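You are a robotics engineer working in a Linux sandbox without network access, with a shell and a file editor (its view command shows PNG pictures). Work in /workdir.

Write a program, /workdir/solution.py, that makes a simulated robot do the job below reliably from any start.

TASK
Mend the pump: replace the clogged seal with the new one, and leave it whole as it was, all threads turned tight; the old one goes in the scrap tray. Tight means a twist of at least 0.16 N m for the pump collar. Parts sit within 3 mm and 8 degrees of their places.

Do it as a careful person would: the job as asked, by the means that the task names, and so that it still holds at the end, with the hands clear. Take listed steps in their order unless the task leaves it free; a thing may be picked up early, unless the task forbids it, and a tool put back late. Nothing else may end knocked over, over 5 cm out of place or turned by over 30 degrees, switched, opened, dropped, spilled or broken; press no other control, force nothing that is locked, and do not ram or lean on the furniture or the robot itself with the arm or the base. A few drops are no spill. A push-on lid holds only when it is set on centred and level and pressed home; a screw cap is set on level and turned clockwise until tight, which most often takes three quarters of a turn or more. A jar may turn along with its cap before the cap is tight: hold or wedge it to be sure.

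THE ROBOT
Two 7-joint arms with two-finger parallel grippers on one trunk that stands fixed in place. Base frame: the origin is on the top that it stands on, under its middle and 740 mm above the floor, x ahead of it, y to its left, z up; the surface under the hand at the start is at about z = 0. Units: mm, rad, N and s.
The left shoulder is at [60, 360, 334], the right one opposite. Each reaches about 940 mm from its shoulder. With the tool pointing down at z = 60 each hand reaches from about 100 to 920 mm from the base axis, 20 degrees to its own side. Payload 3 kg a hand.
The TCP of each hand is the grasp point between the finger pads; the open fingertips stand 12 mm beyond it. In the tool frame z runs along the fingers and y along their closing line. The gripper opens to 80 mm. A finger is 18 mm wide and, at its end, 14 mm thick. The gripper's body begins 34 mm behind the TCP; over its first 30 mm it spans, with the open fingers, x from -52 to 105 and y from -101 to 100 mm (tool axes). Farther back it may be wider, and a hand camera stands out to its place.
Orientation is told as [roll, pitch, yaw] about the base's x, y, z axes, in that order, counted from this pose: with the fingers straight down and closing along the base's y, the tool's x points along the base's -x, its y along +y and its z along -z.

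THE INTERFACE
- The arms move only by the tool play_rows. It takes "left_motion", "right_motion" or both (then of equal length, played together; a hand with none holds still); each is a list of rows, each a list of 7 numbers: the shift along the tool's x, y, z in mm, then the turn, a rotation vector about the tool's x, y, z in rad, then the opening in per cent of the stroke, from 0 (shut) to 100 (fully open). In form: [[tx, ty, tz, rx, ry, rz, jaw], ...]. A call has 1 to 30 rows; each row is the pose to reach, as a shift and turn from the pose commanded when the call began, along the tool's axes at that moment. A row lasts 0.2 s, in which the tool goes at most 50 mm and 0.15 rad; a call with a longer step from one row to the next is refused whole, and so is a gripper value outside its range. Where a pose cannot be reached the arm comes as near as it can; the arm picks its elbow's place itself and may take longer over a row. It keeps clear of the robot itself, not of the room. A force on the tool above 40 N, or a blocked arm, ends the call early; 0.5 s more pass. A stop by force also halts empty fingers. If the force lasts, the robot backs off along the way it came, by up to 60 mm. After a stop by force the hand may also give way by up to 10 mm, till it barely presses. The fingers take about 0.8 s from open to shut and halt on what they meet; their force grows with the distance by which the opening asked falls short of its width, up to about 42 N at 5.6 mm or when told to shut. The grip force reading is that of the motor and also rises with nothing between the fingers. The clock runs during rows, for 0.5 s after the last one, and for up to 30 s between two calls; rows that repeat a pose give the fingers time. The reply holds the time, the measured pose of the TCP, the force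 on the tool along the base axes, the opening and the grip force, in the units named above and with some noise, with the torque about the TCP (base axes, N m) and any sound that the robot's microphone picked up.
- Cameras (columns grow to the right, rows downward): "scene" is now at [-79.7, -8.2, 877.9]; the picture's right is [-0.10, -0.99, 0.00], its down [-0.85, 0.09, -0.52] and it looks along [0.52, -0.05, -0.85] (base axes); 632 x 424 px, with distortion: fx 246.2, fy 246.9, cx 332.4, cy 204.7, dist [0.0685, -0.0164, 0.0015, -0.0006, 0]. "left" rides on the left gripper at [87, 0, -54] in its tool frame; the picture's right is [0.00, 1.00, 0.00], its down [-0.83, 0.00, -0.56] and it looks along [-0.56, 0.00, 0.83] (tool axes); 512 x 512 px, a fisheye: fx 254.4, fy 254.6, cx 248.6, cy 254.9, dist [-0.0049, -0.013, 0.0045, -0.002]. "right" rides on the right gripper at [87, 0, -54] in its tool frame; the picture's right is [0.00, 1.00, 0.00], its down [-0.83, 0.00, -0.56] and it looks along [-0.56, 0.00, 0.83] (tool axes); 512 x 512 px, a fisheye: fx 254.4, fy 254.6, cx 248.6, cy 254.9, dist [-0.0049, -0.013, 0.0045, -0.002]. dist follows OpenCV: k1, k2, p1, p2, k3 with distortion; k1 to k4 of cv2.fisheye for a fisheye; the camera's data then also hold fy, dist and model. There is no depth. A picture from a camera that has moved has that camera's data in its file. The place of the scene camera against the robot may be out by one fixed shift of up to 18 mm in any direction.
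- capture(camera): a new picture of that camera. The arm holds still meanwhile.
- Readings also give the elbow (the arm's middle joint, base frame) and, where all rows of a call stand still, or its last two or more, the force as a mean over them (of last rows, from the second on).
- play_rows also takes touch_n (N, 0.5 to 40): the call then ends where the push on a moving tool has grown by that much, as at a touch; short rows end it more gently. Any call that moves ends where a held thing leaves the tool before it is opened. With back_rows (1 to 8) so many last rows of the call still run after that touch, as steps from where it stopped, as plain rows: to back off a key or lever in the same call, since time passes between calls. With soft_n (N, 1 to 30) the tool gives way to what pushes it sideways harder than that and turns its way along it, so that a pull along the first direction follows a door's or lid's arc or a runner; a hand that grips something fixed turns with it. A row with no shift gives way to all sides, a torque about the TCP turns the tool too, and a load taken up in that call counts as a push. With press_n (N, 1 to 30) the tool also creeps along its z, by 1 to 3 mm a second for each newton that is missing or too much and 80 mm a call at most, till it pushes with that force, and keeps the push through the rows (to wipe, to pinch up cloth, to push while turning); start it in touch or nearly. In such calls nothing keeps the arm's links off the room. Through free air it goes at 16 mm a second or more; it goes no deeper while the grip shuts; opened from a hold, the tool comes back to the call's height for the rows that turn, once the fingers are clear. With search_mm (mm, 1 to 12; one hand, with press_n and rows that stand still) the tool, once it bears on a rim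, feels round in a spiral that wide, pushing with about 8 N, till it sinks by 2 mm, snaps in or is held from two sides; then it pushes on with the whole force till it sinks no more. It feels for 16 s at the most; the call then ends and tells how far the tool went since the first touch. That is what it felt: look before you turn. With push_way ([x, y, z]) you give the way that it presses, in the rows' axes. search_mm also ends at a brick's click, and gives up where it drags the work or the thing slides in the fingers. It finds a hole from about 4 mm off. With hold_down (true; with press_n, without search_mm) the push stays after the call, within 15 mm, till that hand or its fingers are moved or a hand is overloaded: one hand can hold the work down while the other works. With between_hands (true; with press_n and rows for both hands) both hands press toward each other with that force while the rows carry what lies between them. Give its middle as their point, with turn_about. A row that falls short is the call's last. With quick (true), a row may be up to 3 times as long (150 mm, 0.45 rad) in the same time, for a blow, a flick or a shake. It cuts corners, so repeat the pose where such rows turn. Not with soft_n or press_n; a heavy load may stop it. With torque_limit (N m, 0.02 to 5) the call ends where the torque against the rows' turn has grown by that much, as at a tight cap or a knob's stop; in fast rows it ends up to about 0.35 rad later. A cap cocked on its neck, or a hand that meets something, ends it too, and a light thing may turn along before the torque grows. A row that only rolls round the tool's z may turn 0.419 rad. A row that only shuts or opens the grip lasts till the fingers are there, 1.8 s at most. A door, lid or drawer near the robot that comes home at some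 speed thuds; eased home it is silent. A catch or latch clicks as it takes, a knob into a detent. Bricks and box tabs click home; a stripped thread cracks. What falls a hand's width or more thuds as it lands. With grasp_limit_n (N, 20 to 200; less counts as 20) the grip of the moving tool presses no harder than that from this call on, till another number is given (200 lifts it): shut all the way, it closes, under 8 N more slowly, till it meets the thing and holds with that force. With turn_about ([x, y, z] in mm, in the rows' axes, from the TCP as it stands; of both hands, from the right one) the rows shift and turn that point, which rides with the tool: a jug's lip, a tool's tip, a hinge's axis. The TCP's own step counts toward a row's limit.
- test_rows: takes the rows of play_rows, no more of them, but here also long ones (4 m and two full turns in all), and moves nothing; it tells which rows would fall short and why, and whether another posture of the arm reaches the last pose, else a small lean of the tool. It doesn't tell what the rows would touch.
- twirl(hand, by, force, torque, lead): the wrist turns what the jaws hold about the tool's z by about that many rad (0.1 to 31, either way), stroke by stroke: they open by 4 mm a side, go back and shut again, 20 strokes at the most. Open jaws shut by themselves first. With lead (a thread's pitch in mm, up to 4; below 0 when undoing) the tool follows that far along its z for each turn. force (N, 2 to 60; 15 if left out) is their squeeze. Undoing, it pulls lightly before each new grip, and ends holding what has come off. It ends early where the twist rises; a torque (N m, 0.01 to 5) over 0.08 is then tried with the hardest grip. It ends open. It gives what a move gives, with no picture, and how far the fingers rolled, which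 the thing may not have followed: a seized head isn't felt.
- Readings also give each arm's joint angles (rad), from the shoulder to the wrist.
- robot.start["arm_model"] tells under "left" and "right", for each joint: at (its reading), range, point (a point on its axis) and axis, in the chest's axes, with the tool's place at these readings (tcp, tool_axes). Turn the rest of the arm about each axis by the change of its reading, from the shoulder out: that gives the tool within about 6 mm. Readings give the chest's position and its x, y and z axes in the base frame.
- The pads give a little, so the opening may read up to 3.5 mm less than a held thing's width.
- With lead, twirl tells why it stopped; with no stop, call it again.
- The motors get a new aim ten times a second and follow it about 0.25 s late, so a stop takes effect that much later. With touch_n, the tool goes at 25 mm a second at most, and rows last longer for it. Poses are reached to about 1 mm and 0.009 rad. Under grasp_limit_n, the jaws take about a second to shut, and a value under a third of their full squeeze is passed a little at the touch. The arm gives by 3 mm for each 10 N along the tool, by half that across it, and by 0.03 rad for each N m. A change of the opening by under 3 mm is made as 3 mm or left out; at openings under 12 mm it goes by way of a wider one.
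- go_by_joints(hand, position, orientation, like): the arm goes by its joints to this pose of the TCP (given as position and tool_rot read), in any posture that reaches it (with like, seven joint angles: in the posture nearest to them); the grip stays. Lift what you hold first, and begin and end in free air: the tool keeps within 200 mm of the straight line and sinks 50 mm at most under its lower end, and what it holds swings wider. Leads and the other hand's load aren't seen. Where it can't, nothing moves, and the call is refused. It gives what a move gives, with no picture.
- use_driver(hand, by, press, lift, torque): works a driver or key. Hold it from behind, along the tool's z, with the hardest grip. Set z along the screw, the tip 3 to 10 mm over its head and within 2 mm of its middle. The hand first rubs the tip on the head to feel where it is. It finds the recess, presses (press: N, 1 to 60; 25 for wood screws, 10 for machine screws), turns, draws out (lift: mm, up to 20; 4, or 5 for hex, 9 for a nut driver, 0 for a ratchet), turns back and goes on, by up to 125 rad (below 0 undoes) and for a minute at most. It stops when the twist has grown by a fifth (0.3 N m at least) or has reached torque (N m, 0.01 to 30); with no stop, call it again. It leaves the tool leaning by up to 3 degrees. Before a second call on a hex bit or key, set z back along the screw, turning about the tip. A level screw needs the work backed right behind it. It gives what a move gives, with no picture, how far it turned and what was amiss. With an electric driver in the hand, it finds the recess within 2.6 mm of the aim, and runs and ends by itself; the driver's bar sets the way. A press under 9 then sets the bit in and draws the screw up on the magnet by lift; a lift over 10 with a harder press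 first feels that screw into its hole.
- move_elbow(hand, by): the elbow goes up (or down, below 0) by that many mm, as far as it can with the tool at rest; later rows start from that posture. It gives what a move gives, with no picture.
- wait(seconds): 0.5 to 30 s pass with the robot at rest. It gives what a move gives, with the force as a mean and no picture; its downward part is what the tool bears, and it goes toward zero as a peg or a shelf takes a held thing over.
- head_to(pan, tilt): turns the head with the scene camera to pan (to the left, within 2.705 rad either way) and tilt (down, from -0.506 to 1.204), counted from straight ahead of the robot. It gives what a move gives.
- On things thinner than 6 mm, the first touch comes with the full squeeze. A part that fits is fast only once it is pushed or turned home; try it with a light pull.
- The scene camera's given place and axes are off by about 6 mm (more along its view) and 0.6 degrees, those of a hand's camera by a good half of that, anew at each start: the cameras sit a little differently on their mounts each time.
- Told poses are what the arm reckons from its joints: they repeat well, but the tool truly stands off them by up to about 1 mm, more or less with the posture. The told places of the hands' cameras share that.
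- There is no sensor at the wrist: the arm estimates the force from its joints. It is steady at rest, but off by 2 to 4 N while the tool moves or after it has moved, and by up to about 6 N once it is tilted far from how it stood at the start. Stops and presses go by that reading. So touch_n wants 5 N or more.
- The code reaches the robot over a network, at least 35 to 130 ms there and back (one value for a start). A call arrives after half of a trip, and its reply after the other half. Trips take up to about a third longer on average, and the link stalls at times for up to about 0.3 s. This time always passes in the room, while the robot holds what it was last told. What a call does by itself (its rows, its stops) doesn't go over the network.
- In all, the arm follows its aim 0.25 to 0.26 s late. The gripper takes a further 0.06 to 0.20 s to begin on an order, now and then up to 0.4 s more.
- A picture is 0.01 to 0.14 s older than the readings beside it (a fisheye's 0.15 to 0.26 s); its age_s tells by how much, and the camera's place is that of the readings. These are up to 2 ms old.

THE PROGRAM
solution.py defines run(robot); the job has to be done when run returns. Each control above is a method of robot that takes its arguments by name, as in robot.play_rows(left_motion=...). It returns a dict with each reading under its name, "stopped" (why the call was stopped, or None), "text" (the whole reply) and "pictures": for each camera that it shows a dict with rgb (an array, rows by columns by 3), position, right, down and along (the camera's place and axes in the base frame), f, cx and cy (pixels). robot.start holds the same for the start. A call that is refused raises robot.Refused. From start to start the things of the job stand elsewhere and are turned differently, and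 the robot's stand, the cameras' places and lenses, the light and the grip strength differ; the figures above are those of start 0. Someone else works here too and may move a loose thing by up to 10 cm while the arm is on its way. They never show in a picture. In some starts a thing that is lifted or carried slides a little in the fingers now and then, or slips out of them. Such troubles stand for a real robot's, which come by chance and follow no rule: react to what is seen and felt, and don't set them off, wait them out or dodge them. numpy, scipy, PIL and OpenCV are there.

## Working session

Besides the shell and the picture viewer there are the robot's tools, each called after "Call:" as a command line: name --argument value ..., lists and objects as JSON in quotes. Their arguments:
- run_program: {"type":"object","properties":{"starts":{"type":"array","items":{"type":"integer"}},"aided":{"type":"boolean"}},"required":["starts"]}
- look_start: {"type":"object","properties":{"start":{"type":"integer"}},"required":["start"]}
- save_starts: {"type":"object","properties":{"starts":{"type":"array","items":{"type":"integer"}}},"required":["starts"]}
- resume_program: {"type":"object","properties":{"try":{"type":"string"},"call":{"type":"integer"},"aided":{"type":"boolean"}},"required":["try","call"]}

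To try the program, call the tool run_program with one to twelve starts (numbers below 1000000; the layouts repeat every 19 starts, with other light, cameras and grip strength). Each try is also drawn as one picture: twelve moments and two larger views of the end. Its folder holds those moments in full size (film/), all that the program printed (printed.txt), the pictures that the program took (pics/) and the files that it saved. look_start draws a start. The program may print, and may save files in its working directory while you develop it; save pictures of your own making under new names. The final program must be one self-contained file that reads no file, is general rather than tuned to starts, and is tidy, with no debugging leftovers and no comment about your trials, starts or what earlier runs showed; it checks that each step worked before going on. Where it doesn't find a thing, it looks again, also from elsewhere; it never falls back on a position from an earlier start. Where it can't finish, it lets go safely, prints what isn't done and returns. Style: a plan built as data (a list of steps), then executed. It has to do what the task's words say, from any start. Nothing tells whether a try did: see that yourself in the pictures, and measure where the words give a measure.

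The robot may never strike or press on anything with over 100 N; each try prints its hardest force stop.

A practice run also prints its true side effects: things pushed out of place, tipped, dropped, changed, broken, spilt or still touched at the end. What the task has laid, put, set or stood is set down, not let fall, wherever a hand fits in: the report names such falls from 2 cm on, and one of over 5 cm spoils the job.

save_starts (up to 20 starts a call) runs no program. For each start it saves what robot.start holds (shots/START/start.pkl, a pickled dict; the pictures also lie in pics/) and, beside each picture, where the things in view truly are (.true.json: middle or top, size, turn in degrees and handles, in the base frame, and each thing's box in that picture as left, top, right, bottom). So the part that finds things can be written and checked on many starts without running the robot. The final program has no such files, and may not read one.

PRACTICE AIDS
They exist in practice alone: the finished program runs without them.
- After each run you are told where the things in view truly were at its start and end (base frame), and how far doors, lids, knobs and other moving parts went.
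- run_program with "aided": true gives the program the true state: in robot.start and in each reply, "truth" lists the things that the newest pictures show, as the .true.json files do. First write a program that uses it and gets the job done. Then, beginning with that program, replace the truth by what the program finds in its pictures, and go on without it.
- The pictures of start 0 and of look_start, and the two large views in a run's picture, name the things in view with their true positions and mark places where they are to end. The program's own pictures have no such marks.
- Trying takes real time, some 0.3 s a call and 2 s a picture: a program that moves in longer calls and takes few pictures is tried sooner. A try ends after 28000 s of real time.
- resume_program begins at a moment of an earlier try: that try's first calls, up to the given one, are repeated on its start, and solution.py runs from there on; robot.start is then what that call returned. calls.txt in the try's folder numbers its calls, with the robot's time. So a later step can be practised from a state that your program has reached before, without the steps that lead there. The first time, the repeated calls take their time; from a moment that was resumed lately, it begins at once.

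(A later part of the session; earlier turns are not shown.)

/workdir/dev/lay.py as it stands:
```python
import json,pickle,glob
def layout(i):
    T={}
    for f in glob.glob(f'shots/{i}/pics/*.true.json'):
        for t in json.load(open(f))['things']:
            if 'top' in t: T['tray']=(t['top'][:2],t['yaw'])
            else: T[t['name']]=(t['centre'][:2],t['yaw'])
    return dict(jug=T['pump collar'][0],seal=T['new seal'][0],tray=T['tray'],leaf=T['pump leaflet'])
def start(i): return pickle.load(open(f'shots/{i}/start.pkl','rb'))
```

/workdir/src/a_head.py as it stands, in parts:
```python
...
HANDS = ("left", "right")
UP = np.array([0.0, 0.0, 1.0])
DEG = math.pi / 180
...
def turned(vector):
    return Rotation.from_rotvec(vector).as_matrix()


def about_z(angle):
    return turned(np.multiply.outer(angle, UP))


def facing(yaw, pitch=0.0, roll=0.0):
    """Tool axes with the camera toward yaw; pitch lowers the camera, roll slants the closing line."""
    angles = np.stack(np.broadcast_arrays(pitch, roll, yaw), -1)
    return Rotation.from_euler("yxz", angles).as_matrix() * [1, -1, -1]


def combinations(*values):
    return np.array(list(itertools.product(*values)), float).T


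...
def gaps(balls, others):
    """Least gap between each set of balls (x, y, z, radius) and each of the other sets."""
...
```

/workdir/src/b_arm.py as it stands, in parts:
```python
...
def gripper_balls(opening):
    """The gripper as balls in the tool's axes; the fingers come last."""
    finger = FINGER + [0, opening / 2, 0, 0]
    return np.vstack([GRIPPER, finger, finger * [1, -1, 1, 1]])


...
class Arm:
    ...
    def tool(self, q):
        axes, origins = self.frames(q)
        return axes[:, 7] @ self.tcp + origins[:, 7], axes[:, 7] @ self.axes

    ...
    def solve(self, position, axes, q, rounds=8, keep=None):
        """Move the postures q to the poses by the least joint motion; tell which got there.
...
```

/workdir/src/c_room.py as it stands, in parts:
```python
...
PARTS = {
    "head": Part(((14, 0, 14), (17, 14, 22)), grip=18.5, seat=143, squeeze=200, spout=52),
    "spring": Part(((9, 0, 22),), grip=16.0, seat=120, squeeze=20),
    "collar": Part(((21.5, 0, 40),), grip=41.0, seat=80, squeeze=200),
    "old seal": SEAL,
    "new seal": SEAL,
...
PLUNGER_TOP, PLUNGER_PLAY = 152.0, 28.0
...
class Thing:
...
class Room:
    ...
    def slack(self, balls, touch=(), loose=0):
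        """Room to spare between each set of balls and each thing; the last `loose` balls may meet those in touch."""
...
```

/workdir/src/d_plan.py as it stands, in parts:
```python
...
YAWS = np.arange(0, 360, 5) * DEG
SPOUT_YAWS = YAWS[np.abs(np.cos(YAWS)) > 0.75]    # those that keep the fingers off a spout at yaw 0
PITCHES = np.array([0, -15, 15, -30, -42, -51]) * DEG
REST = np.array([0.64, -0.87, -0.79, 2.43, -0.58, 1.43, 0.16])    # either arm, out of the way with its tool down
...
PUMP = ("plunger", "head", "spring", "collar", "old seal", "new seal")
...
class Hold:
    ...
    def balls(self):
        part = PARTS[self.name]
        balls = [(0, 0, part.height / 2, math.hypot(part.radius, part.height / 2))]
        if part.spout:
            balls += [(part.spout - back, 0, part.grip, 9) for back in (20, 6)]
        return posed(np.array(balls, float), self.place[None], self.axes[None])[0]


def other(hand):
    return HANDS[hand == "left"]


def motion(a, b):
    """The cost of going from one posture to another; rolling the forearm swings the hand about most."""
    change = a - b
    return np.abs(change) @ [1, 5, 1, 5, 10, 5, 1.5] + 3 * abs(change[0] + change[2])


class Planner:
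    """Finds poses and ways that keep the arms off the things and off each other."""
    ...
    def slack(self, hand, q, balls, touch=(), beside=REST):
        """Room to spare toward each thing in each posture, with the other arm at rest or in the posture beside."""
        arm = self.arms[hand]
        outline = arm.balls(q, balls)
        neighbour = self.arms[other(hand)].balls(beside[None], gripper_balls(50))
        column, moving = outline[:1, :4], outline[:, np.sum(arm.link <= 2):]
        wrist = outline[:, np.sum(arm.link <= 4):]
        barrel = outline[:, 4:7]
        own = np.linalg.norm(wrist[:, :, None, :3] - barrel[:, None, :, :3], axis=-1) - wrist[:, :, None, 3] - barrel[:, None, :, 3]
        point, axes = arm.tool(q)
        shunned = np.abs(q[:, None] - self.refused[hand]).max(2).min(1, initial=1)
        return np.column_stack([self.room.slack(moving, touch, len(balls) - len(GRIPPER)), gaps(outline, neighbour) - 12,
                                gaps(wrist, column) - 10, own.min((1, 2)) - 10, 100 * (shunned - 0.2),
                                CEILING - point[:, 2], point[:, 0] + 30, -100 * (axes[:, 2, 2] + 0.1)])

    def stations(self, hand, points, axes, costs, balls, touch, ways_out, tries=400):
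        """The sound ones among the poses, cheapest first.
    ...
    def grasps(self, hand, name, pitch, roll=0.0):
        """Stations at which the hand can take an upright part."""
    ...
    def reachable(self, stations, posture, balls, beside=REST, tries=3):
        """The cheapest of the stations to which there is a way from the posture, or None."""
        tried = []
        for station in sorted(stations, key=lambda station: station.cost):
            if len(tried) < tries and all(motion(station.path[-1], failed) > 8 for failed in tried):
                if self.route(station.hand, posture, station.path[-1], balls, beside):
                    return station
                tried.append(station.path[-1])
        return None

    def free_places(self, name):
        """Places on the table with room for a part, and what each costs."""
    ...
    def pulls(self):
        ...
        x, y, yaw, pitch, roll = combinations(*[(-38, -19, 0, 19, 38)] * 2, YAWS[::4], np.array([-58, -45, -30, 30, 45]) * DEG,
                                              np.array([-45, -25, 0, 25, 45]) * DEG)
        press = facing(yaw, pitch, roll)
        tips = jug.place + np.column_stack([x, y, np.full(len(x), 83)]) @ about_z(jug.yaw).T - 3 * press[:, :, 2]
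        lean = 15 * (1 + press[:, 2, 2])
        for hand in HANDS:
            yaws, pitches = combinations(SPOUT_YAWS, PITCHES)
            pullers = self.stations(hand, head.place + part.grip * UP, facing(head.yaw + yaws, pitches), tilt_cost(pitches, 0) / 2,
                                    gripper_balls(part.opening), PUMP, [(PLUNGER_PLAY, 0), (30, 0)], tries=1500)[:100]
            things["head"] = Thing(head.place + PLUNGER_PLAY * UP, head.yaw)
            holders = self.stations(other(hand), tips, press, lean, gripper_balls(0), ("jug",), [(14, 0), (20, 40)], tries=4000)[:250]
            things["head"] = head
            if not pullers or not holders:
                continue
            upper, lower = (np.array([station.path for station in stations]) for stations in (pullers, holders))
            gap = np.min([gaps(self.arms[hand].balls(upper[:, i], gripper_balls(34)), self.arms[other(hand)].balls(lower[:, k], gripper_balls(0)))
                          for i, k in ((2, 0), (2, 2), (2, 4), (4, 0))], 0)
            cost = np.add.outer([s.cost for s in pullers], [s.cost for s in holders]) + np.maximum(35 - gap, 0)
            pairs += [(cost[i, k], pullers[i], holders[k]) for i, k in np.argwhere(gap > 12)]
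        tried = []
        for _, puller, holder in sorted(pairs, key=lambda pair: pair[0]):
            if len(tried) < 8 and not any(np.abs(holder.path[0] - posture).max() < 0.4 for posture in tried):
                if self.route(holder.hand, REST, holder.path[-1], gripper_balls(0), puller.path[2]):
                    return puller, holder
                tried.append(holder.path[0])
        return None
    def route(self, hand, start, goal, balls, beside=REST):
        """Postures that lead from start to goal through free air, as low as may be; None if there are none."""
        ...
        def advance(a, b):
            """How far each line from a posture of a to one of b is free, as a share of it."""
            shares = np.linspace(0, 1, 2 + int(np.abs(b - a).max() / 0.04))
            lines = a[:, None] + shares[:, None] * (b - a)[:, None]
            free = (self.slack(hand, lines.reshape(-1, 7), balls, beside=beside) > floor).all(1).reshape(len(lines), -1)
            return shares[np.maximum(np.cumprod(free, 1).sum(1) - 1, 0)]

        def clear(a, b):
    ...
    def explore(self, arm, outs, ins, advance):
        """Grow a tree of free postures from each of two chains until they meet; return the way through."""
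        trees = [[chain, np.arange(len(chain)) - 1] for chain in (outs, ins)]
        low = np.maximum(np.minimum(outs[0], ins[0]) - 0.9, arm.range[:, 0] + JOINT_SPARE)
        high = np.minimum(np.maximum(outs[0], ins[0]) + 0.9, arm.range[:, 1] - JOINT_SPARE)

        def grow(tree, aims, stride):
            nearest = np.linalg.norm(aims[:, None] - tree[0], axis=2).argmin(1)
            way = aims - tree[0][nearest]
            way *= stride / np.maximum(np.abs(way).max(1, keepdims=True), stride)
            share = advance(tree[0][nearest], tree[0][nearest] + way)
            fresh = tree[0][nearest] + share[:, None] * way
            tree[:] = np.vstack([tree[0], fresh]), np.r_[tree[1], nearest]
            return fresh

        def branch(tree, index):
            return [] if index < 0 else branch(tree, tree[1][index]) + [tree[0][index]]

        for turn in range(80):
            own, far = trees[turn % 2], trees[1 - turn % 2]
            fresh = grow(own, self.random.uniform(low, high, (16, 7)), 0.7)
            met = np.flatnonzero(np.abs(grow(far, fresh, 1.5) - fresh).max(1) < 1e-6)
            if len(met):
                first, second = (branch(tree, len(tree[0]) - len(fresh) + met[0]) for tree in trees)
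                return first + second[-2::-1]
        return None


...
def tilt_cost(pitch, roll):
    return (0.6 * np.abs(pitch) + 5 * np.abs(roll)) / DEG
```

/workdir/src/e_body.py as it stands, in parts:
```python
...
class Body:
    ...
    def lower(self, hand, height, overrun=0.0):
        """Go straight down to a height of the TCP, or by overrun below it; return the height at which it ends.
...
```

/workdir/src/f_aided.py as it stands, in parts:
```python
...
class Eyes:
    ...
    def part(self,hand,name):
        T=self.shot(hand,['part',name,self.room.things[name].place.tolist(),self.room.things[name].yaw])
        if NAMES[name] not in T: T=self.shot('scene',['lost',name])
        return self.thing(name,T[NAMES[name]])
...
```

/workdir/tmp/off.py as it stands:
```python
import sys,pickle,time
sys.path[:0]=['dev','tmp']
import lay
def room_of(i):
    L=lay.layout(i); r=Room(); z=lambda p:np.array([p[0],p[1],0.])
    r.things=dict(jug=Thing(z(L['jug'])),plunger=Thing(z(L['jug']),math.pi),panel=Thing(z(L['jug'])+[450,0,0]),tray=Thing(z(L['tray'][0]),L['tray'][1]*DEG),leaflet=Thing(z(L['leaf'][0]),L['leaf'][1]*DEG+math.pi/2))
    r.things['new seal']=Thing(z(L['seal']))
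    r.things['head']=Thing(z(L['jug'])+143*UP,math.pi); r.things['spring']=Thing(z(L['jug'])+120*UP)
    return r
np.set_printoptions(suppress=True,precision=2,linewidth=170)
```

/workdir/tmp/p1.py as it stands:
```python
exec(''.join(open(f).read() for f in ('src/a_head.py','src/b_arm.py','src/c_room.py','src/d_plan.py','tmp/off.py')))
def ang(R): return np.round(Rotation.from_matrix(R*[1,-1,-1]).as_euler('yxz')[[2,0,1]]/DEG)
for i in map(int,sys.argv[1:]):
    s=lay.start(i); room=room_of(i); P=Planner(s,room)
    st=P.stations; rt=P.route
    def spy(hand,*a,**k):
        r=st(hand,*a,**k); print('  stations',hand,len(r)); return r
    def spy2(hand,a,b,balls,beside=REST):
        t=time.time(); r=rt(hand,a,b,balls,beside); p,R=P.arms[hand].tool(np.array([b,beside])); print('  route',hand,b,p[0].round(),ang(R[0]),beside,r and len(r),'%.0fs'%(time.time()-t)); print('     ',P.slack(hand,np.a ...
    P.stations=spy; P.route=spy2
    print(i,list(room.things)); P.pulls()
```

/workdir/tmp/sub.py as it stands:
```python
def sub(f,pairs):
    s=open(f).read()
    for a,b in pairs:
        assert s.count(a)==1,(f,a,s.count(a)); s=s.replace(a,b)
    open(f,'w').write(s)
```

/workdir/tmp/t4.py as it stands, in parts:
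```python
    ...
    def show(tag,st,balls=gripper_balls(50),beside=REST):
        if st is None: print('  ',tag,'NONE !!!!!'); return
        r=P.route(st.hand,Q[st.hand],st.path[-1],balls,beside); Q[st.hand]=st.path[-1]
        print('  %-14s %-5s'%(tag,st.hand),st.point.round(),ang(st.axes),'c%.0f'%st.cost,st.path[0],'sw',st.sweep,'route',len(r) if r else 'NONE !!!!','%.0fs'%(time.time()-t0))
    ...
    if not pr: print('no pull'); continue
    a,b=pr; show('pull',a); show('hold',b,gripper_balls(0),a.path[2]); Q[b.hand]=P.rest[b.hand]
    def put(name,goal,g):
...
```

```bash
cd /workdir; export OMP_NUM_THREADS=1; python3 - <<'E'
exec(open('tmp/sub.py').read())
sub('src/d_plan.py',[
("CEILING - point[:, 2], point[:, 0] + 30, -100","CEILING - point[:, 2], -100"),
("""            gap = np.min([gaps(self.arms[hand].balls(upper[:, i], gripper_balls(34)), self.arms[other(hand)].balls(lower[:, k], gripper_balls(0)))
                          for i, k in ((2, 0), (2, 2), (2, 4), (4, 0))], 0)
""","""            gap = np.min([gaps(self.arms[hand].balls(upper[:, i], gripper_balls(opening)),
                               self.arms[other(hand)].balls(lower[:, k], gripper_balls(0)))
                          for i, k, opening in ((0, 4, part.opening), (4, 4, part.opening), (2, 0, 34), (2, 2, 34), (4, 0, 34))], 0)
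"""),
("""        tried = []
        for _, puller, holder in sorted(pairs, key=lambda pair: pair[0]):
            if len(tried) < 8 and not any(np.abs(holder.path[0] - posture).max() < 0.4 for posture in tried):
                if self.route(holder.hand, REST, holder.path[-1], gripper_balls(0), puller.path[2]):
                    return puller, holder
                tried.append(holder.path[0])
        return None
""","""        tried = []
        for _, puller, holder in sorted(pairs, key=lambda pair: pair[0]):
            if len(tried) < 8 and all(motion(holder.path[-1], failed) > 8 for failed in tried):
                if (self.route(holder.hand, REST, holder.path[-1], gripper_balls(0))
                        and self.route(puller.hand, REST, puller.path[-1], gripper_balls(part.opening), holder.path[-1])):
                    return puller, holder
                tried.append(holder.path[-1])
        return None
"""),
])
sub('tmp/t4.py',[("show('pull',a); show('hold',b,gripper_balls(0),a.path[2]);","show('hold',b,gripper_balls(0)); show('pull',a,gripper_balls(50),b.path[-1]);")])
E
python3 tmp/p1.py 0 1 2 3 4 5 6 7 8 9 > tmp/o1.txt & python3 tmp/p1.py 10 11 12 13 14 15 16 17 18 > tmp/o2.txt; wait; cat tmp/o1.txt tmp/o2.txt | grep -v "stations\|^      " | cut -c1-170
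```

```text
0 ['jug', 'plunger', 'panel', 'tray', 'leaflet', 'new seal', 'head', 'spring']
  route left [ 0.59 -0.14  0.01  2.86  0.71  1.17 -2.21] [190. 148. 145.] [40. 45. 25.] [ 0.64 -0.87 -0.79  2.43 -0.58  1.43  0.16] 2 0s
  route right [ 1.41 -0.08  0.03  2.49  0.    0.74  0.74] [120. 100. 219.] [-140.    0.   -0.] [ 0.59 -0.14  0.01  2.86  0.71  1.17 -2.21] 2 0s
1 ['jug', 'plunger', 'panel', 'tray', 'leaflet', 'new seal', 'head', 'spring']
  route right [ 0.9  -0.13  0.11  2.83  1.58  0.69 -2.51] [204. -14. 147.] [-60.  45.   0.] [ 0.64 -0.87 -0.79  2.43 -0.58  1.43  0.16] 2 0s
  route left [ 1.97 -0.69 -0.83  2.86 -0.65  0.9   1.09] [170.  50. 220.] [145.   0.   0.] [ 0.9  -0.13  0.11  2.83  1.58  0.69 -2.51] 3 0s
2 ['jug', 'plunger', 'panel', 'tray', 'leaflet', 'new seal', 'head', 'spring']
  route left [ 0.72 -0.07 -0.18  2.78  0.65  1.19 -2.21] [221. 148. 145.] [40. 45. 25.] [ 0.64 -0.87 -0.79  2.43 -0.58  1.43  0.16] 2 0s
  route right [ 1.24 -0.06  0.1   2.46  0.01  0.74  0.89] [170. 100. 219.] [-155.    0.   -0.] [ 0.72 -0.07 -0.18  2.78  0.65  1.19 -2.21] 3 0s
3 ['jug', 'plunger', 'panel', 'tray', 'leaflet', 'new seal', 'head', 'spring']
  route left [ 2.44 -0.07 -0.47  2.89 -0.97  1.24  0.68] [ 95. 109. 138.] [ 40. -45. -45.] [ 0.64 -0.87 -0.79  2.43 -0.58  1.43  0.16] 4 1s
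  route right [ 1.02  0.08  0.34  2.29 -0.04  0.78 -1.67] [170. 150. 219.] [-5.  0.  0.] [ 2.44 -0.07 -0.47  2.89 -0.97  1.24  0.68] 1 0s
4 ['jug', 'plunger', 'panel', 'tray', 'leaflet', 'new seal', 'head', 'spring']
  route left [ 2.09  0.11  0.35  2.76 -0.61  1.43 -1.  ] [ -8. 166. 133.] [-20. -58.  45.] [ 0.64 -0.87 -0.79  2.43 -0.58  1.43  0.16] 3 1s
  route right [ 1.62  0.01 -0.11  2.41  0.4   0.64 -1.42] [ 70. 150. 220.] [-30.  15.   0.] [ 2.09  0.11  0.35  2.76 -0.61  1.43 -1.  ] 4 0s
5 ['jug', 'plunger', 'panel', 'tray', 'leaflet', 'new seal', 'head', 'spring']
  route left [ 0.45 -0.08 -0.08  2.79  0.53  1.23 -2.27] [240. 198. 145.] [40. 45. 25.] [ 0.64 -0.87 -0.79  2.43 -0.58  1.43  0.16] 1 0s
  route right [ 1.3   0.08  0.05  2.29 -0.01  0.78  0.66] [170. 150. 219.] [-140.    0.   -0.] [ 0.45 -0.08 -0.08  2.79  0.53  1.23 -2.27] 3 0s
6 ['jug', 'plunger', 'panel', 'tray', 'leaflet', 'new seal', 'head', 'spring']
  route left [ 1.46  0.14  0.71  2.76 -0.68  1.46  0.76] [ 44. 151. 133.] [ 40. -58. -45.] [ 0.64 -0.87 -0.79  2.43 -0.58  1.43  0.16] 4 1s
  route right [0.61 0.29 0.76 2.13 0.43 0.87 1.23] [120. 200. 219.] [170. -30.  -0.] [ 1.46  0.14  0.71  2.76 -0.68  1.46  0.76] 2 0s
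7 ['jug', 'plunger', 'panel', 'tray', 'leaflet', 'new seal', 'head', 'spring']
8 ['jug', 'plunger', 'panel', 'tray', 'leaflet', 'new seal', 'head', 'spring']
  route left [-0.61 -0.23  1.21  2.8   1.11  1.24 -2.2 ] [234. 108. 145.] [60. 45. 25.] [ 0.64 -0.87 -0.79  2.43 -0.58  1.43  0.16] 1 0s
  route right [ 1.35 -0.19 -0.05  2.61 -0.01  0.72  0.62] [170.  50. 219.] [-140.    0.   -0.] [-0.61 -0.23  1.21  2.8   1.11  1.24 -2.2 ] 1 0s
9 ['jug', 'plunger', 'panel', 'tray', 'leaflet', 'new seal', 'head', 'spring']
  route left [-0.33  0.45  1.21  2.49  0.12  1.21 -3.09] [190.  52. 145.] [-40.  45. -25.] [ 0.64 -0.87 -0.79  2.43 -0.58  1.43  0.16] 2 1s
  route right [ 1.64 -0.08 -0.2   2.49 -0.02  0.74  1.81] [120. 100. 219.] [160.   0.  -0.] [-0.33  0.45  1.21  2.49  0.12  1.21 -3.09] 3 0s
10 ['jug', 'plunger', 'panel', 'tray', 'leaflet', 'new seal', 'head', 'spring']
  route right [ 0.31  0.03  0.32  2.65  0.72  1.18 -2.16] [240. -98. 145.] [-40.  45. -25.] [ 0.64 -0.87 -0.79  2.43 -0.58  1.43  0.16] 2 0s
  route left [ 1.25 -0.19  0.06  2.61  0.02  0.72  0.6 ] [170. -50. 219.] [140.  -0.   0.] [ 0.31  0.03  0.32  2.65  0.72  1.18 -2.16] 2 0s
11 ['jug', 'plunger', 'panel', 'tray', 'leaflet', 'new seal', 'head', 'spring']
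  route left [ 0.67 -0.02 -0.19  2.84  0.8   1.26 -1.91] [192. 154. 138.] [60. 45. 45.] [ 0.64 -0.87 -0.79  2.43 -0.58  1.43  0.16] 2 0s
  route right [ 1.47 -0.08 -0.03  2.49 -0.    0.74  0.92] [120. 100. 219.] [-150.    0.   -0.] [ 0.67 -0.02 -0.19  2.84  0.8   1.26 -1.91] 2 0s
12 ['jug', 'plunger', 'panel', 'tray', 'leaflet', 'new seal', 'head', 'spring']
  route left [ 0.5  -0.08 -0.03  2.92  1.27  1.11 -0.62] [229. 119. 139.] [-160.  -45.   45.] [ 0.64 -0.87 -0.79  2.43 -0.58  1.43  0.16] 1 0s
  route right [ 1.29 -0.19  0.02  2.61  0.01  0.72  0.61] [170.  50. 219.] [-140.    0.   -0.] [ 0.5  -0.08 -0.03  2.92  1.27  1.11 -0.62] 1 0s
13 ['jug', 'plunger', 'panel', 'tray', 'leaflet', 'new seal', 'head', 'spring']
14 ['jug', 'plunger', 'panel', 'tray', 'leaflet', 'new seal', 'head', 'spring']
  route left [ 0.61 -0.14 -0.01  2.86  0.71  1.17 -2.21] [190. 148. 145.] [40. 45. 25.] [ 0.64 -0.87 -0.79  2.43 -0.58  1.43  0.16] 2 0s
  route right [ 1.27 -0.08  0.17  2.49  0.02  0.74  0.73] [120. 100. 219.] [-140.    0.   -0.] [ 0.61 -0.14 -0.01  2.86  0.71  1.17 -2.21] 2 0s
15 ['jug', 'plunger', 'panel', 'tray', 'leaflet', 'new seal', 'head', 'spring']
  route left [ 0.31  0.26  0.52  2.36  0.31  1.34 -3.35] [240.  52. 145.] [-40.  45. -25.] [ 0.64 -0.87 -0.79  2.43 -0.58  1.43  0.16] 2 0s
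  route right [ 1.35 -0.06 -0.02  2.46 -0.    0.74  1.51] [170. 100. 219.] [170.  -0.  -0.] [ 0.31  0.26  0.52  2.36  0.31  1.34 -3.35] 3 1s
16 ['jug', 'plunger', 'panel', 'tray', 'leaflet', 'new seal', 'head', 'spring']
  route left [ 0.62 -0.09 -0.25  2.79  0.52  1.23 -2.26] [240. 198. 145.] [40. 45. 25.] [ 0.64 -0.87 -0.79  2.43 -0.58  1.43  0.16] 1 0s
  route right [ 1.39  0.07 -0.03  2.29  0.    0.78  1.01] [170. 150. 219.] [-160.    0.   -0.] [ 0.62 -0.09 -0.25  2.79  0.52  1.23 -2.26] 2 0s
17 ['jug', 'plunger', 'panel', 'tray', 'leaflet', 'new seal', 'head', 'spring']
  route left [ 0.61  0.38  0.39  2.24  0.23  1.53 -1.89] [188.  41. 139.] [ 0. 45. 45.] [ 0.64 -0.87 -0.79  2.43 -0.58  1.43  0.16] 2 0s
  route right [ 1.28 -0.08  0.16  2.49  0.02  0.74  1.43] [120. 100. 219.] [-180.   -0.   -0.] [ 0.61  0.38  0.39  2.24  0.23  1.53 -1.89] 4 1s
18 ['jug', 'plunger', 'panel', 'tray', 'leaflet', 'new seal', 'head', 'spring']
  route left [ 0.25 -0.08  0.13  2.79  0.54  1.24 -2.28] [240. 198. 145.] [40. 45. 25.] [ 0.64 -0.87 -0.79  2.43 -0.58  1.43  0.16] 1 0s
  route right [ 1.39  0.08 -0.03  2.29  0.    0.78  1.01] [170. 150. 219.] [-160.    0.   -0.] [ 0.25 -0.08  0.13  2.79  0.54  1.24 -2.28] 2 0s
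```

```bash
cd /workdir; export OMP_NUM_THREADS=1; cat > tmp/p2.py <<'E'
exec(''.join(open(f).read() for f in ('src/a_head.py','src/b_arm.py','src/c_room.py','src/d_plan.py','tmp/off.py')))
def ang(R): return np.round(Rotation.from_matrix(R*[1,-1,-1]).as_euler('yxz')[[2,0,1]]/DEG)
for i in map(int,sys.argv[1:]):
    s=lay.start(i); room=room_of(i); self=P=Planner(s,room)
    things, part = self.room.things, PARTS["head"]
    head, jug, pairs = things["head"], things["jug"], []
    x, y, yaw, pitch, roll = combinations(*[(-38, -19, 0, 19, 38)] * 2, YAWS[::4], np.array([-58, -45, -30, 30, 45]) * DEG, np.array([-45, -25, 0, 25, 45]) * DEG)
    press = facing(yaw, pitch, roll)
    tips = jug.place + np.column_stack([x, y, np.full(len(x), 83)]) @ about_z(jug.yaw).T - 3 * press[:, :, 2]
    lean = 15 * (1 + press[:, 2, 2])
    for hand in HANDS:
        yaws, pitches = combinations(SPOUT_YAWS, PITCHES)
        pullers = self.stations(hand, head.place + part.grip * UP, facing(head.yaw + yaws, pitches), tilt_cost(pitches, 0) / 2, gripper_balls(part.opening), PUMP, [(PLUNGER_PLAY, 0), (30, 0)], tries=1500)
        things["head"] = Thing(head.place + PLUNGER_PLAY * UP, head.yaw)
        holders = self.stations(other(hand), tips, press, lean, gripper_balls(0), ("jug",), [(14, 0), (20, 40),(20,40)], tries=4000)
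        things["head"] = head
        print(i,hand,len(pullers),len(holders))
        upper, lower = (np.array([station.path for station in stations]) for stations in (pullers, holders))
        G=lambda i,k,o: gaps(self.arms[hand].balls(upper[:, i], gripper_balls(o)), self.arms[other(hand)].balls(lower[:, k], gripper_balls(0)))
        t=time.time(); g=np.min([G(2,0,34),G(2,2,34),G(4,0,34)],0); print(' core',(g>12).sum(),g.max(),time.time()-t)
        for k in (4,6):
            h=np.min([g,G(0,k,50),G(4,k,50)],0); print(' wait',k,(h>12).sum(),h.max())
            for a,b in np.argwhere(h>12)[:400:100]: print('    ',a,b,h[a,b].round(),ang(pullers[a].axes),pullers[a].cost.round(),holders[b].point.round(),ang(holders[b].axes),holders[b].cost.round())
E
python3 tmp/p2.py 7 4 > tmp/o1.txt & python3 tmp/p2.py 13 6 > tmp/o2.txt; wait; cat tmp/o1.txt tmp/o2.txt | cut -c1-170
```

```text
7 left 195 547
 core 1606 52.81909 6.358175992965698
 wait 4 1234 50.13228
     0 541 41.0 [145. -30.   0.] 10.0 [ 79. 139.  84.] [ -0. -58. -45.] 50.0
     16 545 42.0 [155. -30.   0.] 11.0 [ 79. 139.  84.] [ -0. -58. -45.] 59.0
     33 543 19.0 [160. -30.   0.] 14.0 [ 80. 102.  84.] [-60. -58.  45.] 50.0
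     50 541 42.0 [160. -42.   0.] 14.0 [ 79. 139.  84.] [ -0. -58. -45.] 50.0
 wait 6 1503 49.660965
     0 541 34.0 [145. -30.   0.] 10.0 [ 79. 139.  84.] [ -0. -58. -45.] 50.0
     16 545 40.0 [155. -30.   0.] 11.0 [ 79. 139.  84.] [ -0. -58. -45.] 59.0
     33 543 19.0 [160. -30.   0.] 14.0 [ 80. 102.  84.] [-60. -58.  45.] 50.0
     50 541 17.0 [160. -42.   0.] 14.0 [ 79. 139.  84.] [ -0. -58. -45.] 50.0
7 right 707 330
 core 8865 51.383453 15.215769290924072
 wait 4 6332 51.383453
     2 286 20.0 [-10.   0.   0.] 0.0 [ 80. 138.  85.] [-40. -30.  45.] 26.0
     13 325 16.0 [-40.   0.   0.] 0.0 [79. 82. 84.] [ -0. -58. -45.] 33.0
     29 302 33.0 [15.  0.  0.] 0.0 [ 79. 119.  84.] [ 20. -58. -45.] 27.0
     57 309 26.0 [-25.   0.   0.] 0.0 [ 79. 119.  84.] [ 20. -58. -45.] 28.0
 wait 6 8424 51.383453
     0 297 32.0 [-140.    0.    0.] 0.0 [ 79. 119.  84.] [ 20. -58. -45.] 27.0
     9 308 29.0 [-5.  0.  0.] 0.0 [79. 82. 84.] [ 20. -45. -45.] 28.0
     17 323 28.0 [-30.   0.   0.] 0.0 [79. 82. 84.] [ -0. -58. -45.] 32.0
     28 298 17.0 [-160.    0.    0.] 0.0 [ 79. 119.  84.] [ 20. -58. -45.] 27.0
4 left 44 280
 core 2273 49.082474 0.5174307823181152
 wait 4 2227 49.082474
     0 218 30.0 [140. -42.   0.] 17.0 [ 29. 189.  84.] [-40. -58.  45.] 34.0
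     2 218 30.0 [140. -42.   0.] 17.0 [ 29. 189.  84.] [-40. -58.  45.] 34.0
     4 218 30.0 [140. -51.   0.] 17.0 [ 29. 189.  84.] [-40. -58.  45.] 34.0
     5 276 33.0 [140. -51.   0.] 18.0 [ 29. 113.  84.] [ -0. -58. -45.] 62.0
 wait 6 2135 49.082474
     0 218 30.0 [140. -42.   0.] 17.0 [ 29. 189.  84.] [-40. -58.  45.] 34.0
     2 218 30.0 [140. -42.   0.] 17.0 [ 29. 189.  84.] [-40. -58.  45.] 34.0
     3 278 21.0 [140. -42.   0.] 17.0 [ 29. 112.  84.] [ 20. -58. -45.] 65.0
     5 274 39.0 [140. -51.   0.] 18.0 [ 29. 132.  84.] [ -0. -58. -45.] 57.0
4 right 311 358
 core 35171 51.630814 5.262916564941406
 wait 4 30377 51.38938
     0 15 14.0 [-15.  15.   0.] 5.0 [ 30. 112.  85.] [ 40. -30. -45.] 13.0
     1 22 17.0 [-10.  15.   0.] 5.0 [ 29. 168.  84.] [-20. -45.  45.] 13.0
     2 96 27.0 [170. -15.   0.] 5.0 [ 29. 131.  84.] [ 20. -58. -45.] 17.0
     3 345 13.0 [165. -15.   0.] 6.0 [ 29. 150.  84.] [ 40. -45. -45.] 57.0
 wait 6 32627 51.630814
     0 20 23.0 [-15.  15.   0.] 5.0 [ 29. 168.  84.] [-20. -45.  45.] 13.0
     1 50 20.0 [-10.  15.   0.] 5.0 [ 29. 187.  84.] [-20. -45.  45.] 15.0
     2 137 23.0 [170. -15.   0.] 5.0 [ 29. 150.  84.] [ 20. -58. -25.] 19.0
     3 284 18.0 [165. -15.   0.] 6.0 [ 29. 113.  84.] [-160.   45.   45.] 27.0
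13 left 155 714
 core 1079 33.087086 7.923511981964111
 wait 4 186 32.740005
     0 709 19.0 [140. -30.   0.] 12.0 [129. 132.  84.] [ 20. -45. -45.] 46.0
     100 709 29.0 [-175.  -51.    0.] 18.0 [129. 132.  84.] [ 20. -45. -45.] 46.0
 wait 6 578 33.087086
     0 196 15.0 [140. -30.   0.] 12.0 [209. 110.  84.] [140. -58. -45.] 20.0
     35 104 16.0 [155. -30.   0.] 14.0 [208. 109.  84.] [120. -58. -45.] 18.0
     70 709 22.0 [140. -51.   0.] 17.0 [129. 132.  84.] [ 20. -45. -45.] 46.0
     124 608 17.0 [-170.  -51.   -0.] 19.0 [151. 110.  85.] [-100.   45.   -0.] 29.0
13 right 869 899
 core 12308 49.08265 59.65670585632324
 wait 4 7765 49.08265
     1 650 14.0 [-155.    0.    0.] 0.0 [209. 110.  84.] [140. -58. -45.] 22.0
     40 842 13.0 [-30.   0.   0.] 1.0 [129. 150.  84.] [-20. -58.  45.] 27.0
     73 724 15.0 [-160.    0.    0.] 1.0 [209. 110.  84.] [140. -58. -45.] 23.0
     104 872 19.0 [-5.  0.  0.] 1.0 [129. 187.  84.] [  0. -58.  45.] 29.0
 wait 6 10649 49.08265
     0 456 14.0 [-40.   0.   0.] 0.0 [129. 112.  84.] [ 20. -58. -45.] 19.0
     18 724 26.0 [-0.  0.  0.] 0.0 [209. 110.  84.] [140. -58. -45.] 23.0
     35 853 21.0 [-15.   0.   0.] 0.0 [209. 129.  84.] [140. -58. -45.] 27.0
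     52 853 13.0 [30.  0.  0.] 1.0 [209. 129.  84.] [140. -58. -45.] 27.0
6 left 28 438
 core 65 25.654598 0.8841531276702881
 wait 4 65 25.654598
     0 436 22.0 [140. -51.   0.] 19.0 [ 79. 182.  84.] [-40. -58.  45.] 50.0
 wait 6 64 24.602524
     0 436 13.0 [140. -51.   0.] 19.0 [ 79. 182.  84.] [-40. -58.  45.] 50.0
6 right 304 674
 core 4392 48.00325 17.630905628204346
 wait 4 3730 48.00325
     6 671 13.0 [-20.   0.   0.] 2.0 [ 79. 161.  84.] [ 40. -58. -45.] 43.0
     46 665 16.0 [-40.  15.   0.] 7.0 [ 79. 181.  84.] [-20. -58.  45.] 32.0
     73 672 23.0 [175. -15.   0.] 12.0 [ 79. 180.  84.] [ 40. -58. -45.] 55.0
     90 671 19.0 [170. -30.   0.] 13.0 [ 79. 161.  84.] [ 40. -58. -45.] 43.0
 wait 6 4069 48.00325
     0 671 22.0 [-25.   0.   0.] 1.0 [ 79. 161.  84.] [ 40. -58. -45.] 43.0
     27 629 13.0 [-40.  15.   0.] 6.0 [ 79. 199.  84.] [ 40. -58. -45.] 26.0
     35 634 14.0 [-40.  15.   0.] 6.0 [ 79. 199.  84.] [ 40. -58. -45.] 26.0
     45 672 29.0 [-10.  15.   0.] 7.0 [ 79. 180.  84.] [ 40. -58. -45.] 55.0
```

```bash
cd /workdir; export OMP_NUM_THREADS=1; python3 - <<'E'
exec(open('tmp/sub.py').read())
sub('src/d_plan.py',[
("tries=1500)[:100]","tries=1500)"),("tries=4000)[:250]","tries=4000)"),
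("""            upper, lower = (np.array""","""            pullers, holders = pullers[::1 + len(pullers) // 90], holders[::1 + len(holders) // 300]
            upper, lower = (np.array"""),
])
E
cat > tmp/p3.py <<'E'
exec(''.join(open(f).read() for f in ('src/a_head.py','src/b_arm.py','src/c_room.py','src/d_plan.py','tmp/off.py')))
def ang(R): return np.round(Rotation.from_matrix(R*[1,-1,-1]).as_euler('yxz')[[2,0,1]]/DEG)
i=9
s=lay.start(i); room=room_of(i); P=Planner(s,room); room.things.pop('head'); room.things.pop('spring')
for hand in HANDS:
  for roll in (0,10,-10,16,-16):
    for pitch in np.array([0,15,30,-15,-30,-42,-51]):
        g=P.grasps(hand,'new seal',pitch*DEG,roll*DEG)
        if g:
            g0=g[0]; t=time.time(); r=P.route(hand,REST,g0.path[-1],gripper_balls(42))
            print(hand,len(g),ang(g0.axes),g0.cost.round(),g0.path[0],P.slack(hand,g0.path,gripper_balls(42),('new seal','table')).min(0).round().astype(int).tolist(),r and len(r),'%.0fs'%(time.time()-t))
E
python3 tmp/p1.py 7 13 4 6 1 3| grep -v "stations\|^      " > tmp/o1.txt & python3 tmp/p3.py > tmp/o2.txt; wait; cat tmp/o1.txt tmp/o2.txt | cut -c1-200
```

```text
7 ['jug', 'plunger', 'panel', 'tray', 'leaflet', 'new seal', 'head', 'spring']
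  route left [ 2.24  0.07  0.02  2.84 -0.88  1.34  0.67] [ 42. 122. 133.] [ 20. -58. -45.] [ 0.64 -0.87 -0.79  2.43 -0.58  1.43  0.16] 4 3s
  route right [ 1.4  -0.08  0.04  2.49  0.01  0.74 -1.53] [120. 100. 219.] [-10.   0.   0.] [ 2.24  0.07  0.02  2.84 -0.88  1.34  0.67] 1 0s
13 ['jug', 'plunger', 'panel', 'tray', 'leaflet', 'new seal', 'head', 'spring']
  route left [ 1.27  0.03  0.82  2.91 -1.06  1.31  0.68] [ 92. 115. 133.] [ 20. -58. -45.] [ 0.64 -0.87 -0.79  2.43 -0.58  1.43  0.16] 4 1s
  route right [0.9  0.22 0.33 2.1  0.42 1.14 0.82] [170. 150. 219.] [-170.  -30.   -0.] [ 1.27  0.03  0.82  2.91 -1.06  1.31  0.68] 1 0s
4 ['jug', 'plunger', 'panel', 'tray', 'leaflet', 'new seal', 'head', 'spring']
  route left [ 1.79  0.02  0.51  2.77 -0.51  1.36 -1.14] [ -4. 159. 138.] [-20. -45.  45.] [ 0.64 -0.87 -0.79  2.43 -0.58  1.43  0.16] 4 2s
  route right [ 1.41  0.12 -0.    2.23  0.6   1.02  0.93] [ 70. 150. 219.] [-175.  -30.   -0.] [ 1.79  0.02  0.51  2.77 -0.51  1.36 -1.14] 4 0s
6 ['jug', 'plunger', 'panel', 'tray', 'leaflet', 'new seal', 'head', 'spring']
  route left [ 1.46  0.14  0.71  2.76 -0.68  1.46  0.76] [ 44. 151. 133.] [ 40. -58. -45.] [ 0.64 -0.87 -0.79  2.43 -0.58  1.43  0.16] 4 1s
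  route right [0.72 0.31 0.59 2.09 0.68 1.   1.02] [120. 200. 219.] [170. -42.  -0.] [ 1.46  0.14  0.71  2.76 -0.68  1.46  0.76] 2 0s
1 ['jug', 'plunger', 'panel', 'tray', 'leaflet', 'new seal', 'head', 'spring']
  route right [ 0.31  0.07  0.43  2.85  1.75  1.11 -0.63] [207. -24. 133.] [140. -58. -45.] [ 0.64 -0.87 -0.79  2.43 -0.58  1.43  0.16] 1 0s
  route left [ 1.94 -0.67 -0.8   2.86 -0.62  0.89  0.98] [170.  50. 220.] [140.   0.  -0.] [ 0.31  0.07  0.43  2.85  1.75  1.11 -0.63] 2 0s
3 ['jug', 'plunger', 'panel', 'tray', 'leaflet', 'new seal', 'head', 'spring']
  route left [-0.13  0.12  2.1   2.88 -1.01  1.3   0.71] [ 95. 109. 139.] [ 40. -45. -45.] [ 0.64 -0.87 -0.79  2.43 -0.58  1.43  0.16] None 7s
  route left [ 2.33  0.08 -0.29  2.82 -0.76  1.34  0.67] [ 94. 139. 133.] [ 40. -58. -45.] [ 0.64 -0.87 -0.79  2.43 -0.58  1.43  0.16] 5 4s
  route right [ 0.96  0.1   0.33  2.27  0.31  0.83 -1.89] [170. 150. 219.] [-10.  15.   0.] [ 2.33  0.08 -0.29  2.82 -0.76  1.34  0.67] 1 0s
left 4 [-50. -42.   0.] 81.0 [ 0.57 -1.11  2.49  2.76  2.25  0.09 -3.08] [3, 59, 484, 155, 201, 23, 20, 7, 318, 60, 51, 80, 495, 64] 3 4s
left 3 [-50. -51.   0.] 83.0 [ 0.51 -1.17  2.56  2.65  2.46 -0.11 -3.25] [10, 62, 488, 154, 203, 21, 9, 11, 330, 54, 75, 80, 495, 53] None 7s
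left 1 [-50. -42.  10.] 131.0 [ 0.2  -0.9   2.65  2.75  1.89 -0.2  -3.  ] [9, 59, 491, 154, 214, 25, 17, 6, 307, 77, 94, 80, 493, 63] 3 6s
left 7 [-45. -51.  10.] 102.0 [ 2.21  0.33 -0.02  2.85 -1.62  0.9  -0.17] [17, 64, 456, 157, 221, 22, 9, 5, 318, 34, 32, 80, 494, 52] 4 5s
left 5 [-45. -42. -10.] 130.0 [ 0.55 -1.11  2.43  2.72  2.65  0.07 -3.36] [11, 42, 486, 154, 200, 25, 17, 8, 333, 50, 36, 80, 493, 63] None 7s
left 2 [-45. -51. -10.] 134.0 [ 0.57 -1.21  2.53  2.65  2.56 -0.08 -3.14] [16, 55, 491, 157, 205, 22, 9, 9, 345, 48, 66, 80, 494, 52] None 7s
left 7 [-50. -42.  16.] 126.0 [ 2.01  0.26  0.07  2.87 -1.62  0.79 -0.42] [17, 61, 430, 155, 223, 27, 11, 5, 300, 34, 28, 80, 490, 61] 4 3s
left 12 [-45. -51.  16.] 131.0 [ 2.32  0.33 -0.11  2.84 -1.5   0.88 -0.32] [19, 64, 462, 157, 227, 24, 4, 4, 311, 42, 40, 80, 490, 50] 4 2s
left 10 [ 65.   0. -16.] 104.0 [ 2.12  0.42  0.18  2.86  1.41 -0.34 -1.11] [0, 13, 466, 104, 209, 33, 28, 1, 281, 76, 144, 80, 493, 86] 4 3s
left 8 [115.  15. -16.] 122.0 [ 2.49  0.51 -0.12  2.69  1.99 -0.31 -0.77] [3, 22, 472, 149, 211, 32, 25, 6, 284, 107, 134, 80, 491, 83] 4 6s
left 5 [120.  30. -16.] 143.0 [ 0.04 -0.78  2.5   2.6   2.62 -0.17 -1.11] [7, 39, 482, 150, 216, 30, 12, 11, 320, 95, 84, 80, 490, 73] None 7s
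left 4 [-50. -42. -16.] 155.0 [ 0.35 -0.8   2.17  2.82 -2.61  0.28  1.42] [4, 33, 477, 153, 191, 27, 11, 11, 337, 37, 11, 80, 490, 61] 5 7s
left 3 [-40. -51. -16.] 169.0 [ 0.57 -1.2   2.54  2.65  2.54 -0.1  -2.97] [17, 49, 498, 159, 211, 24, 4, 7, 338, 48, 68, 80, 490, 50] 5 3s
right 2 [-45. -42.   0.] 70.0 [-0.42 -1.02  2.23  1.99  0.43  1.18 -0.84] [11, 57, 491, 155, 206, 23, 20, 2, 61, 348, 312, 80, 495, 64] 3 4s
right 9 [-50. -51.   0.] 51.0 [ 1.25  0.92  0.65  1.8  -0.76  1.6   0.06] [10, 62, 336, 154, 203, 21, 9, 8, 36, 334, 292, 80, 495, 53] None 6s
right 13 [-55. -51.  10.] 103.0 [ 1.18  0.98  0.74  1.79 -0.85  1.67  0.3 ] [7, 59, 322, 152, 208, 22, 9, 7, 39, 330, 286, 80, 494, 52] None 6s
right 5 [-45. -42. -10.] 98.0 [ 1.08  0.91  0.76  1.89 -0.78  1.48 -0.11] [11, 42, 301, 154, 200, 25, 17, 5, 28, 320, 272, 80, 493, 63] 3 5s
right 17 [-50. -51. -10.] 98.0 [ 1.37  0.87  0.48  1.76 -0.56  1.56 -0.18] [10, 54, 357, 154, 198, 22, 9, 10, 24, 347, 312, 80, 494, 52] None 6s
right 3 [-60. -42.  16.] 143.0 [-0.45 -0.99  2.26  1.98  0.34  1.2  -0.41] [8, 48, 486, 150, 213, 27, 11, 9, 69, 333, 307, 80, 490, 61] None 7s
right 13 [-60. -51.  16.] 136.0 [ 1.2   0.97  0.73  1.78 -0.83  1.68  0.42] [8, 54, 327, 150, 209, 24, 4, 10, 37, 333, 289, 80, 490, 50] None 7s
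right 9 [-45. -42. -16.] 122.0 [ 1.21  0.84  0.6   1.86 -0.6   1.44 -0.28] [11, 34, 326, 155, 198, 27, 11, 9, 18, 332, 289, 80, 490, 61] None 6s
right 25 [-50. -51. -16.] 133.0 [ 1.54  0.83  0.27  1.75 -0.38  1.53 -0.38] [7, 46, 389, 154, 196, 24, 4, 8, 19, 358, 333, 80, 490, 50] None 6s
```

```bash
cd /workdir; export OMP_NUM_THREADS=1; python3 - <<'E'
exec(open('tmp/sub.py').read())
sub('src/d_plan.py',[
("""            shares = np.linspace(0, 1, 2 + int(np.abs(b - a).max() / 0.04))
            lines = a[:, None] + shares[:, None] * (b - a)[:, None]
            free = (self.slack(hand, lines.reshape(-1, 7), balls, beside=beside) > floor).all(1).reshape(len(lines), -1)
            return shares[np.maximum(np.cumprod(free, 1).sum(1) - 1, 0)]
""","""            steps, done = 1 + (np.abs(b - a).max(1) / 0.04).astype(int), np.zeros(len(a), int)
            busy = np.arange(len(a))
            while len(busy):
                ahead = max(60 // len(busy), 3)
                shares = np.minimum((done[busy, None] + np.arange(1, ahead + 1)) / steps[busy, None], 1)
                lines = a[busy, None] + shares[..., None] * (b - a)[busy, None]
                free = (self.slack(hand, lines.reshape(-1, 7), balls, beside=beside) > floor).all(1).reshape(shares.shape)
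                done[busy] += np.cumprod(free, 1).sum(1)
                busy = busy[free.all(1) & (done[busy] < steps[busy])]
            return np.minimum(done / steps, 1)
"""),
("""        for turn in range(80):
            own, far = trees[turn % 2], trees[1 - turn % 2]
            fresh = grow(own, self.random.uniform(low, high, (16, 7)), 0.7)
""","""        for turn in range(120):
            own, far = trees[turn % 2], trees[1 - turn % 2]
            seeds = own[0][self.random.integers(len(own[0]), size=12)]
            points, axes = arm.tool(seeds)
            nearby = arm.solve(points + self.random.normal(30 * UP, 50, (12, 3)), turned(self.random.normal(0, 0.3, (12, 3))) @ axes,
                               seeds + self.random.normal(0, 0.15, (12, 7)), rounds=4, keep=0)[0]
            fresh = grow(own, np.vstack([nearby, self.random.uniform(low, high, (12, 7))]), 0.7)
"""),
("""            tree[:] = np.vstack([tree[0], fresh]), np.r_[tree[1], nearest]
            return fresh
""","""            tree[:] = np.vstack([tree[0], fresh]), np.r_[tree[1], nearest]
            return fresh
"""),
])
E
python3 tmp/p3.py | cut -c1-30,125-200
```

```text
left 4 [-50. -42.   0.] 81.0 [495, 64] 4 5s
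left 4 [-50. -51.   0.] 83.0 [ 495, 53] None 5s
left 2 [-50. -42.  10.] 130.0  493, 63] 4 3s
left 8 [-45. -51.  10.] 102.0  494, 52] 4 1s
left 6 [-45. -42. -10.] 127.0 , 493, 63] 4 3s
left 1 [-40. -51. -10.] 138.0  494, 52] 5 1s
left 7 [-50. -42.  16.] 126.0 , 490, 61] 4 3s
left 13 [-45. -51.  16.] 131.0, 490, 50] 3 1s
left 9 [ 65.   0. -16.] 103.0 , 493, 86] 4 1s
left 7 [115.  15. -16.] 122.0 0, 491, 83] 3 1s
left 6 [120.  30. -16.] 142.0 , 490, 73] 3 1s
left 3 [-40. -42. -16.] 161.0 , 490, 61] 3 1s
left 6 [-40. -51. -16.] 164.0  490, 50] None 5s
right 1 [-45. -42.   0.] 73.0 0, 495, 64] 5 2s
right 8 [-50. -51.   0.] 51.0 0, 495, 53] None 3s
right 1 [-50. -42.  10.] 121.00, 493, 63] 3 3s
right 14 [-55. -51.  10.] 103.0, 494, 52] 4 2s
right 4 [-50. -42. -10.] 96.0 , 493, 63] 5 2s
right 19 [-50. -51. -10.] 98.080, 494, 52] 3 3s
right 4 [-55. -42.  16.] 140.080, 490, 61] 4 3s
right 11 [-60. -51.  16.] 135.0, 490, 50] 6 3s
right 8 [-45. -42. -16.] 122.080, 490, 61] None 3s
right 21 [-50. -51. -16.] 132.0, 490, 50] None 3s
```

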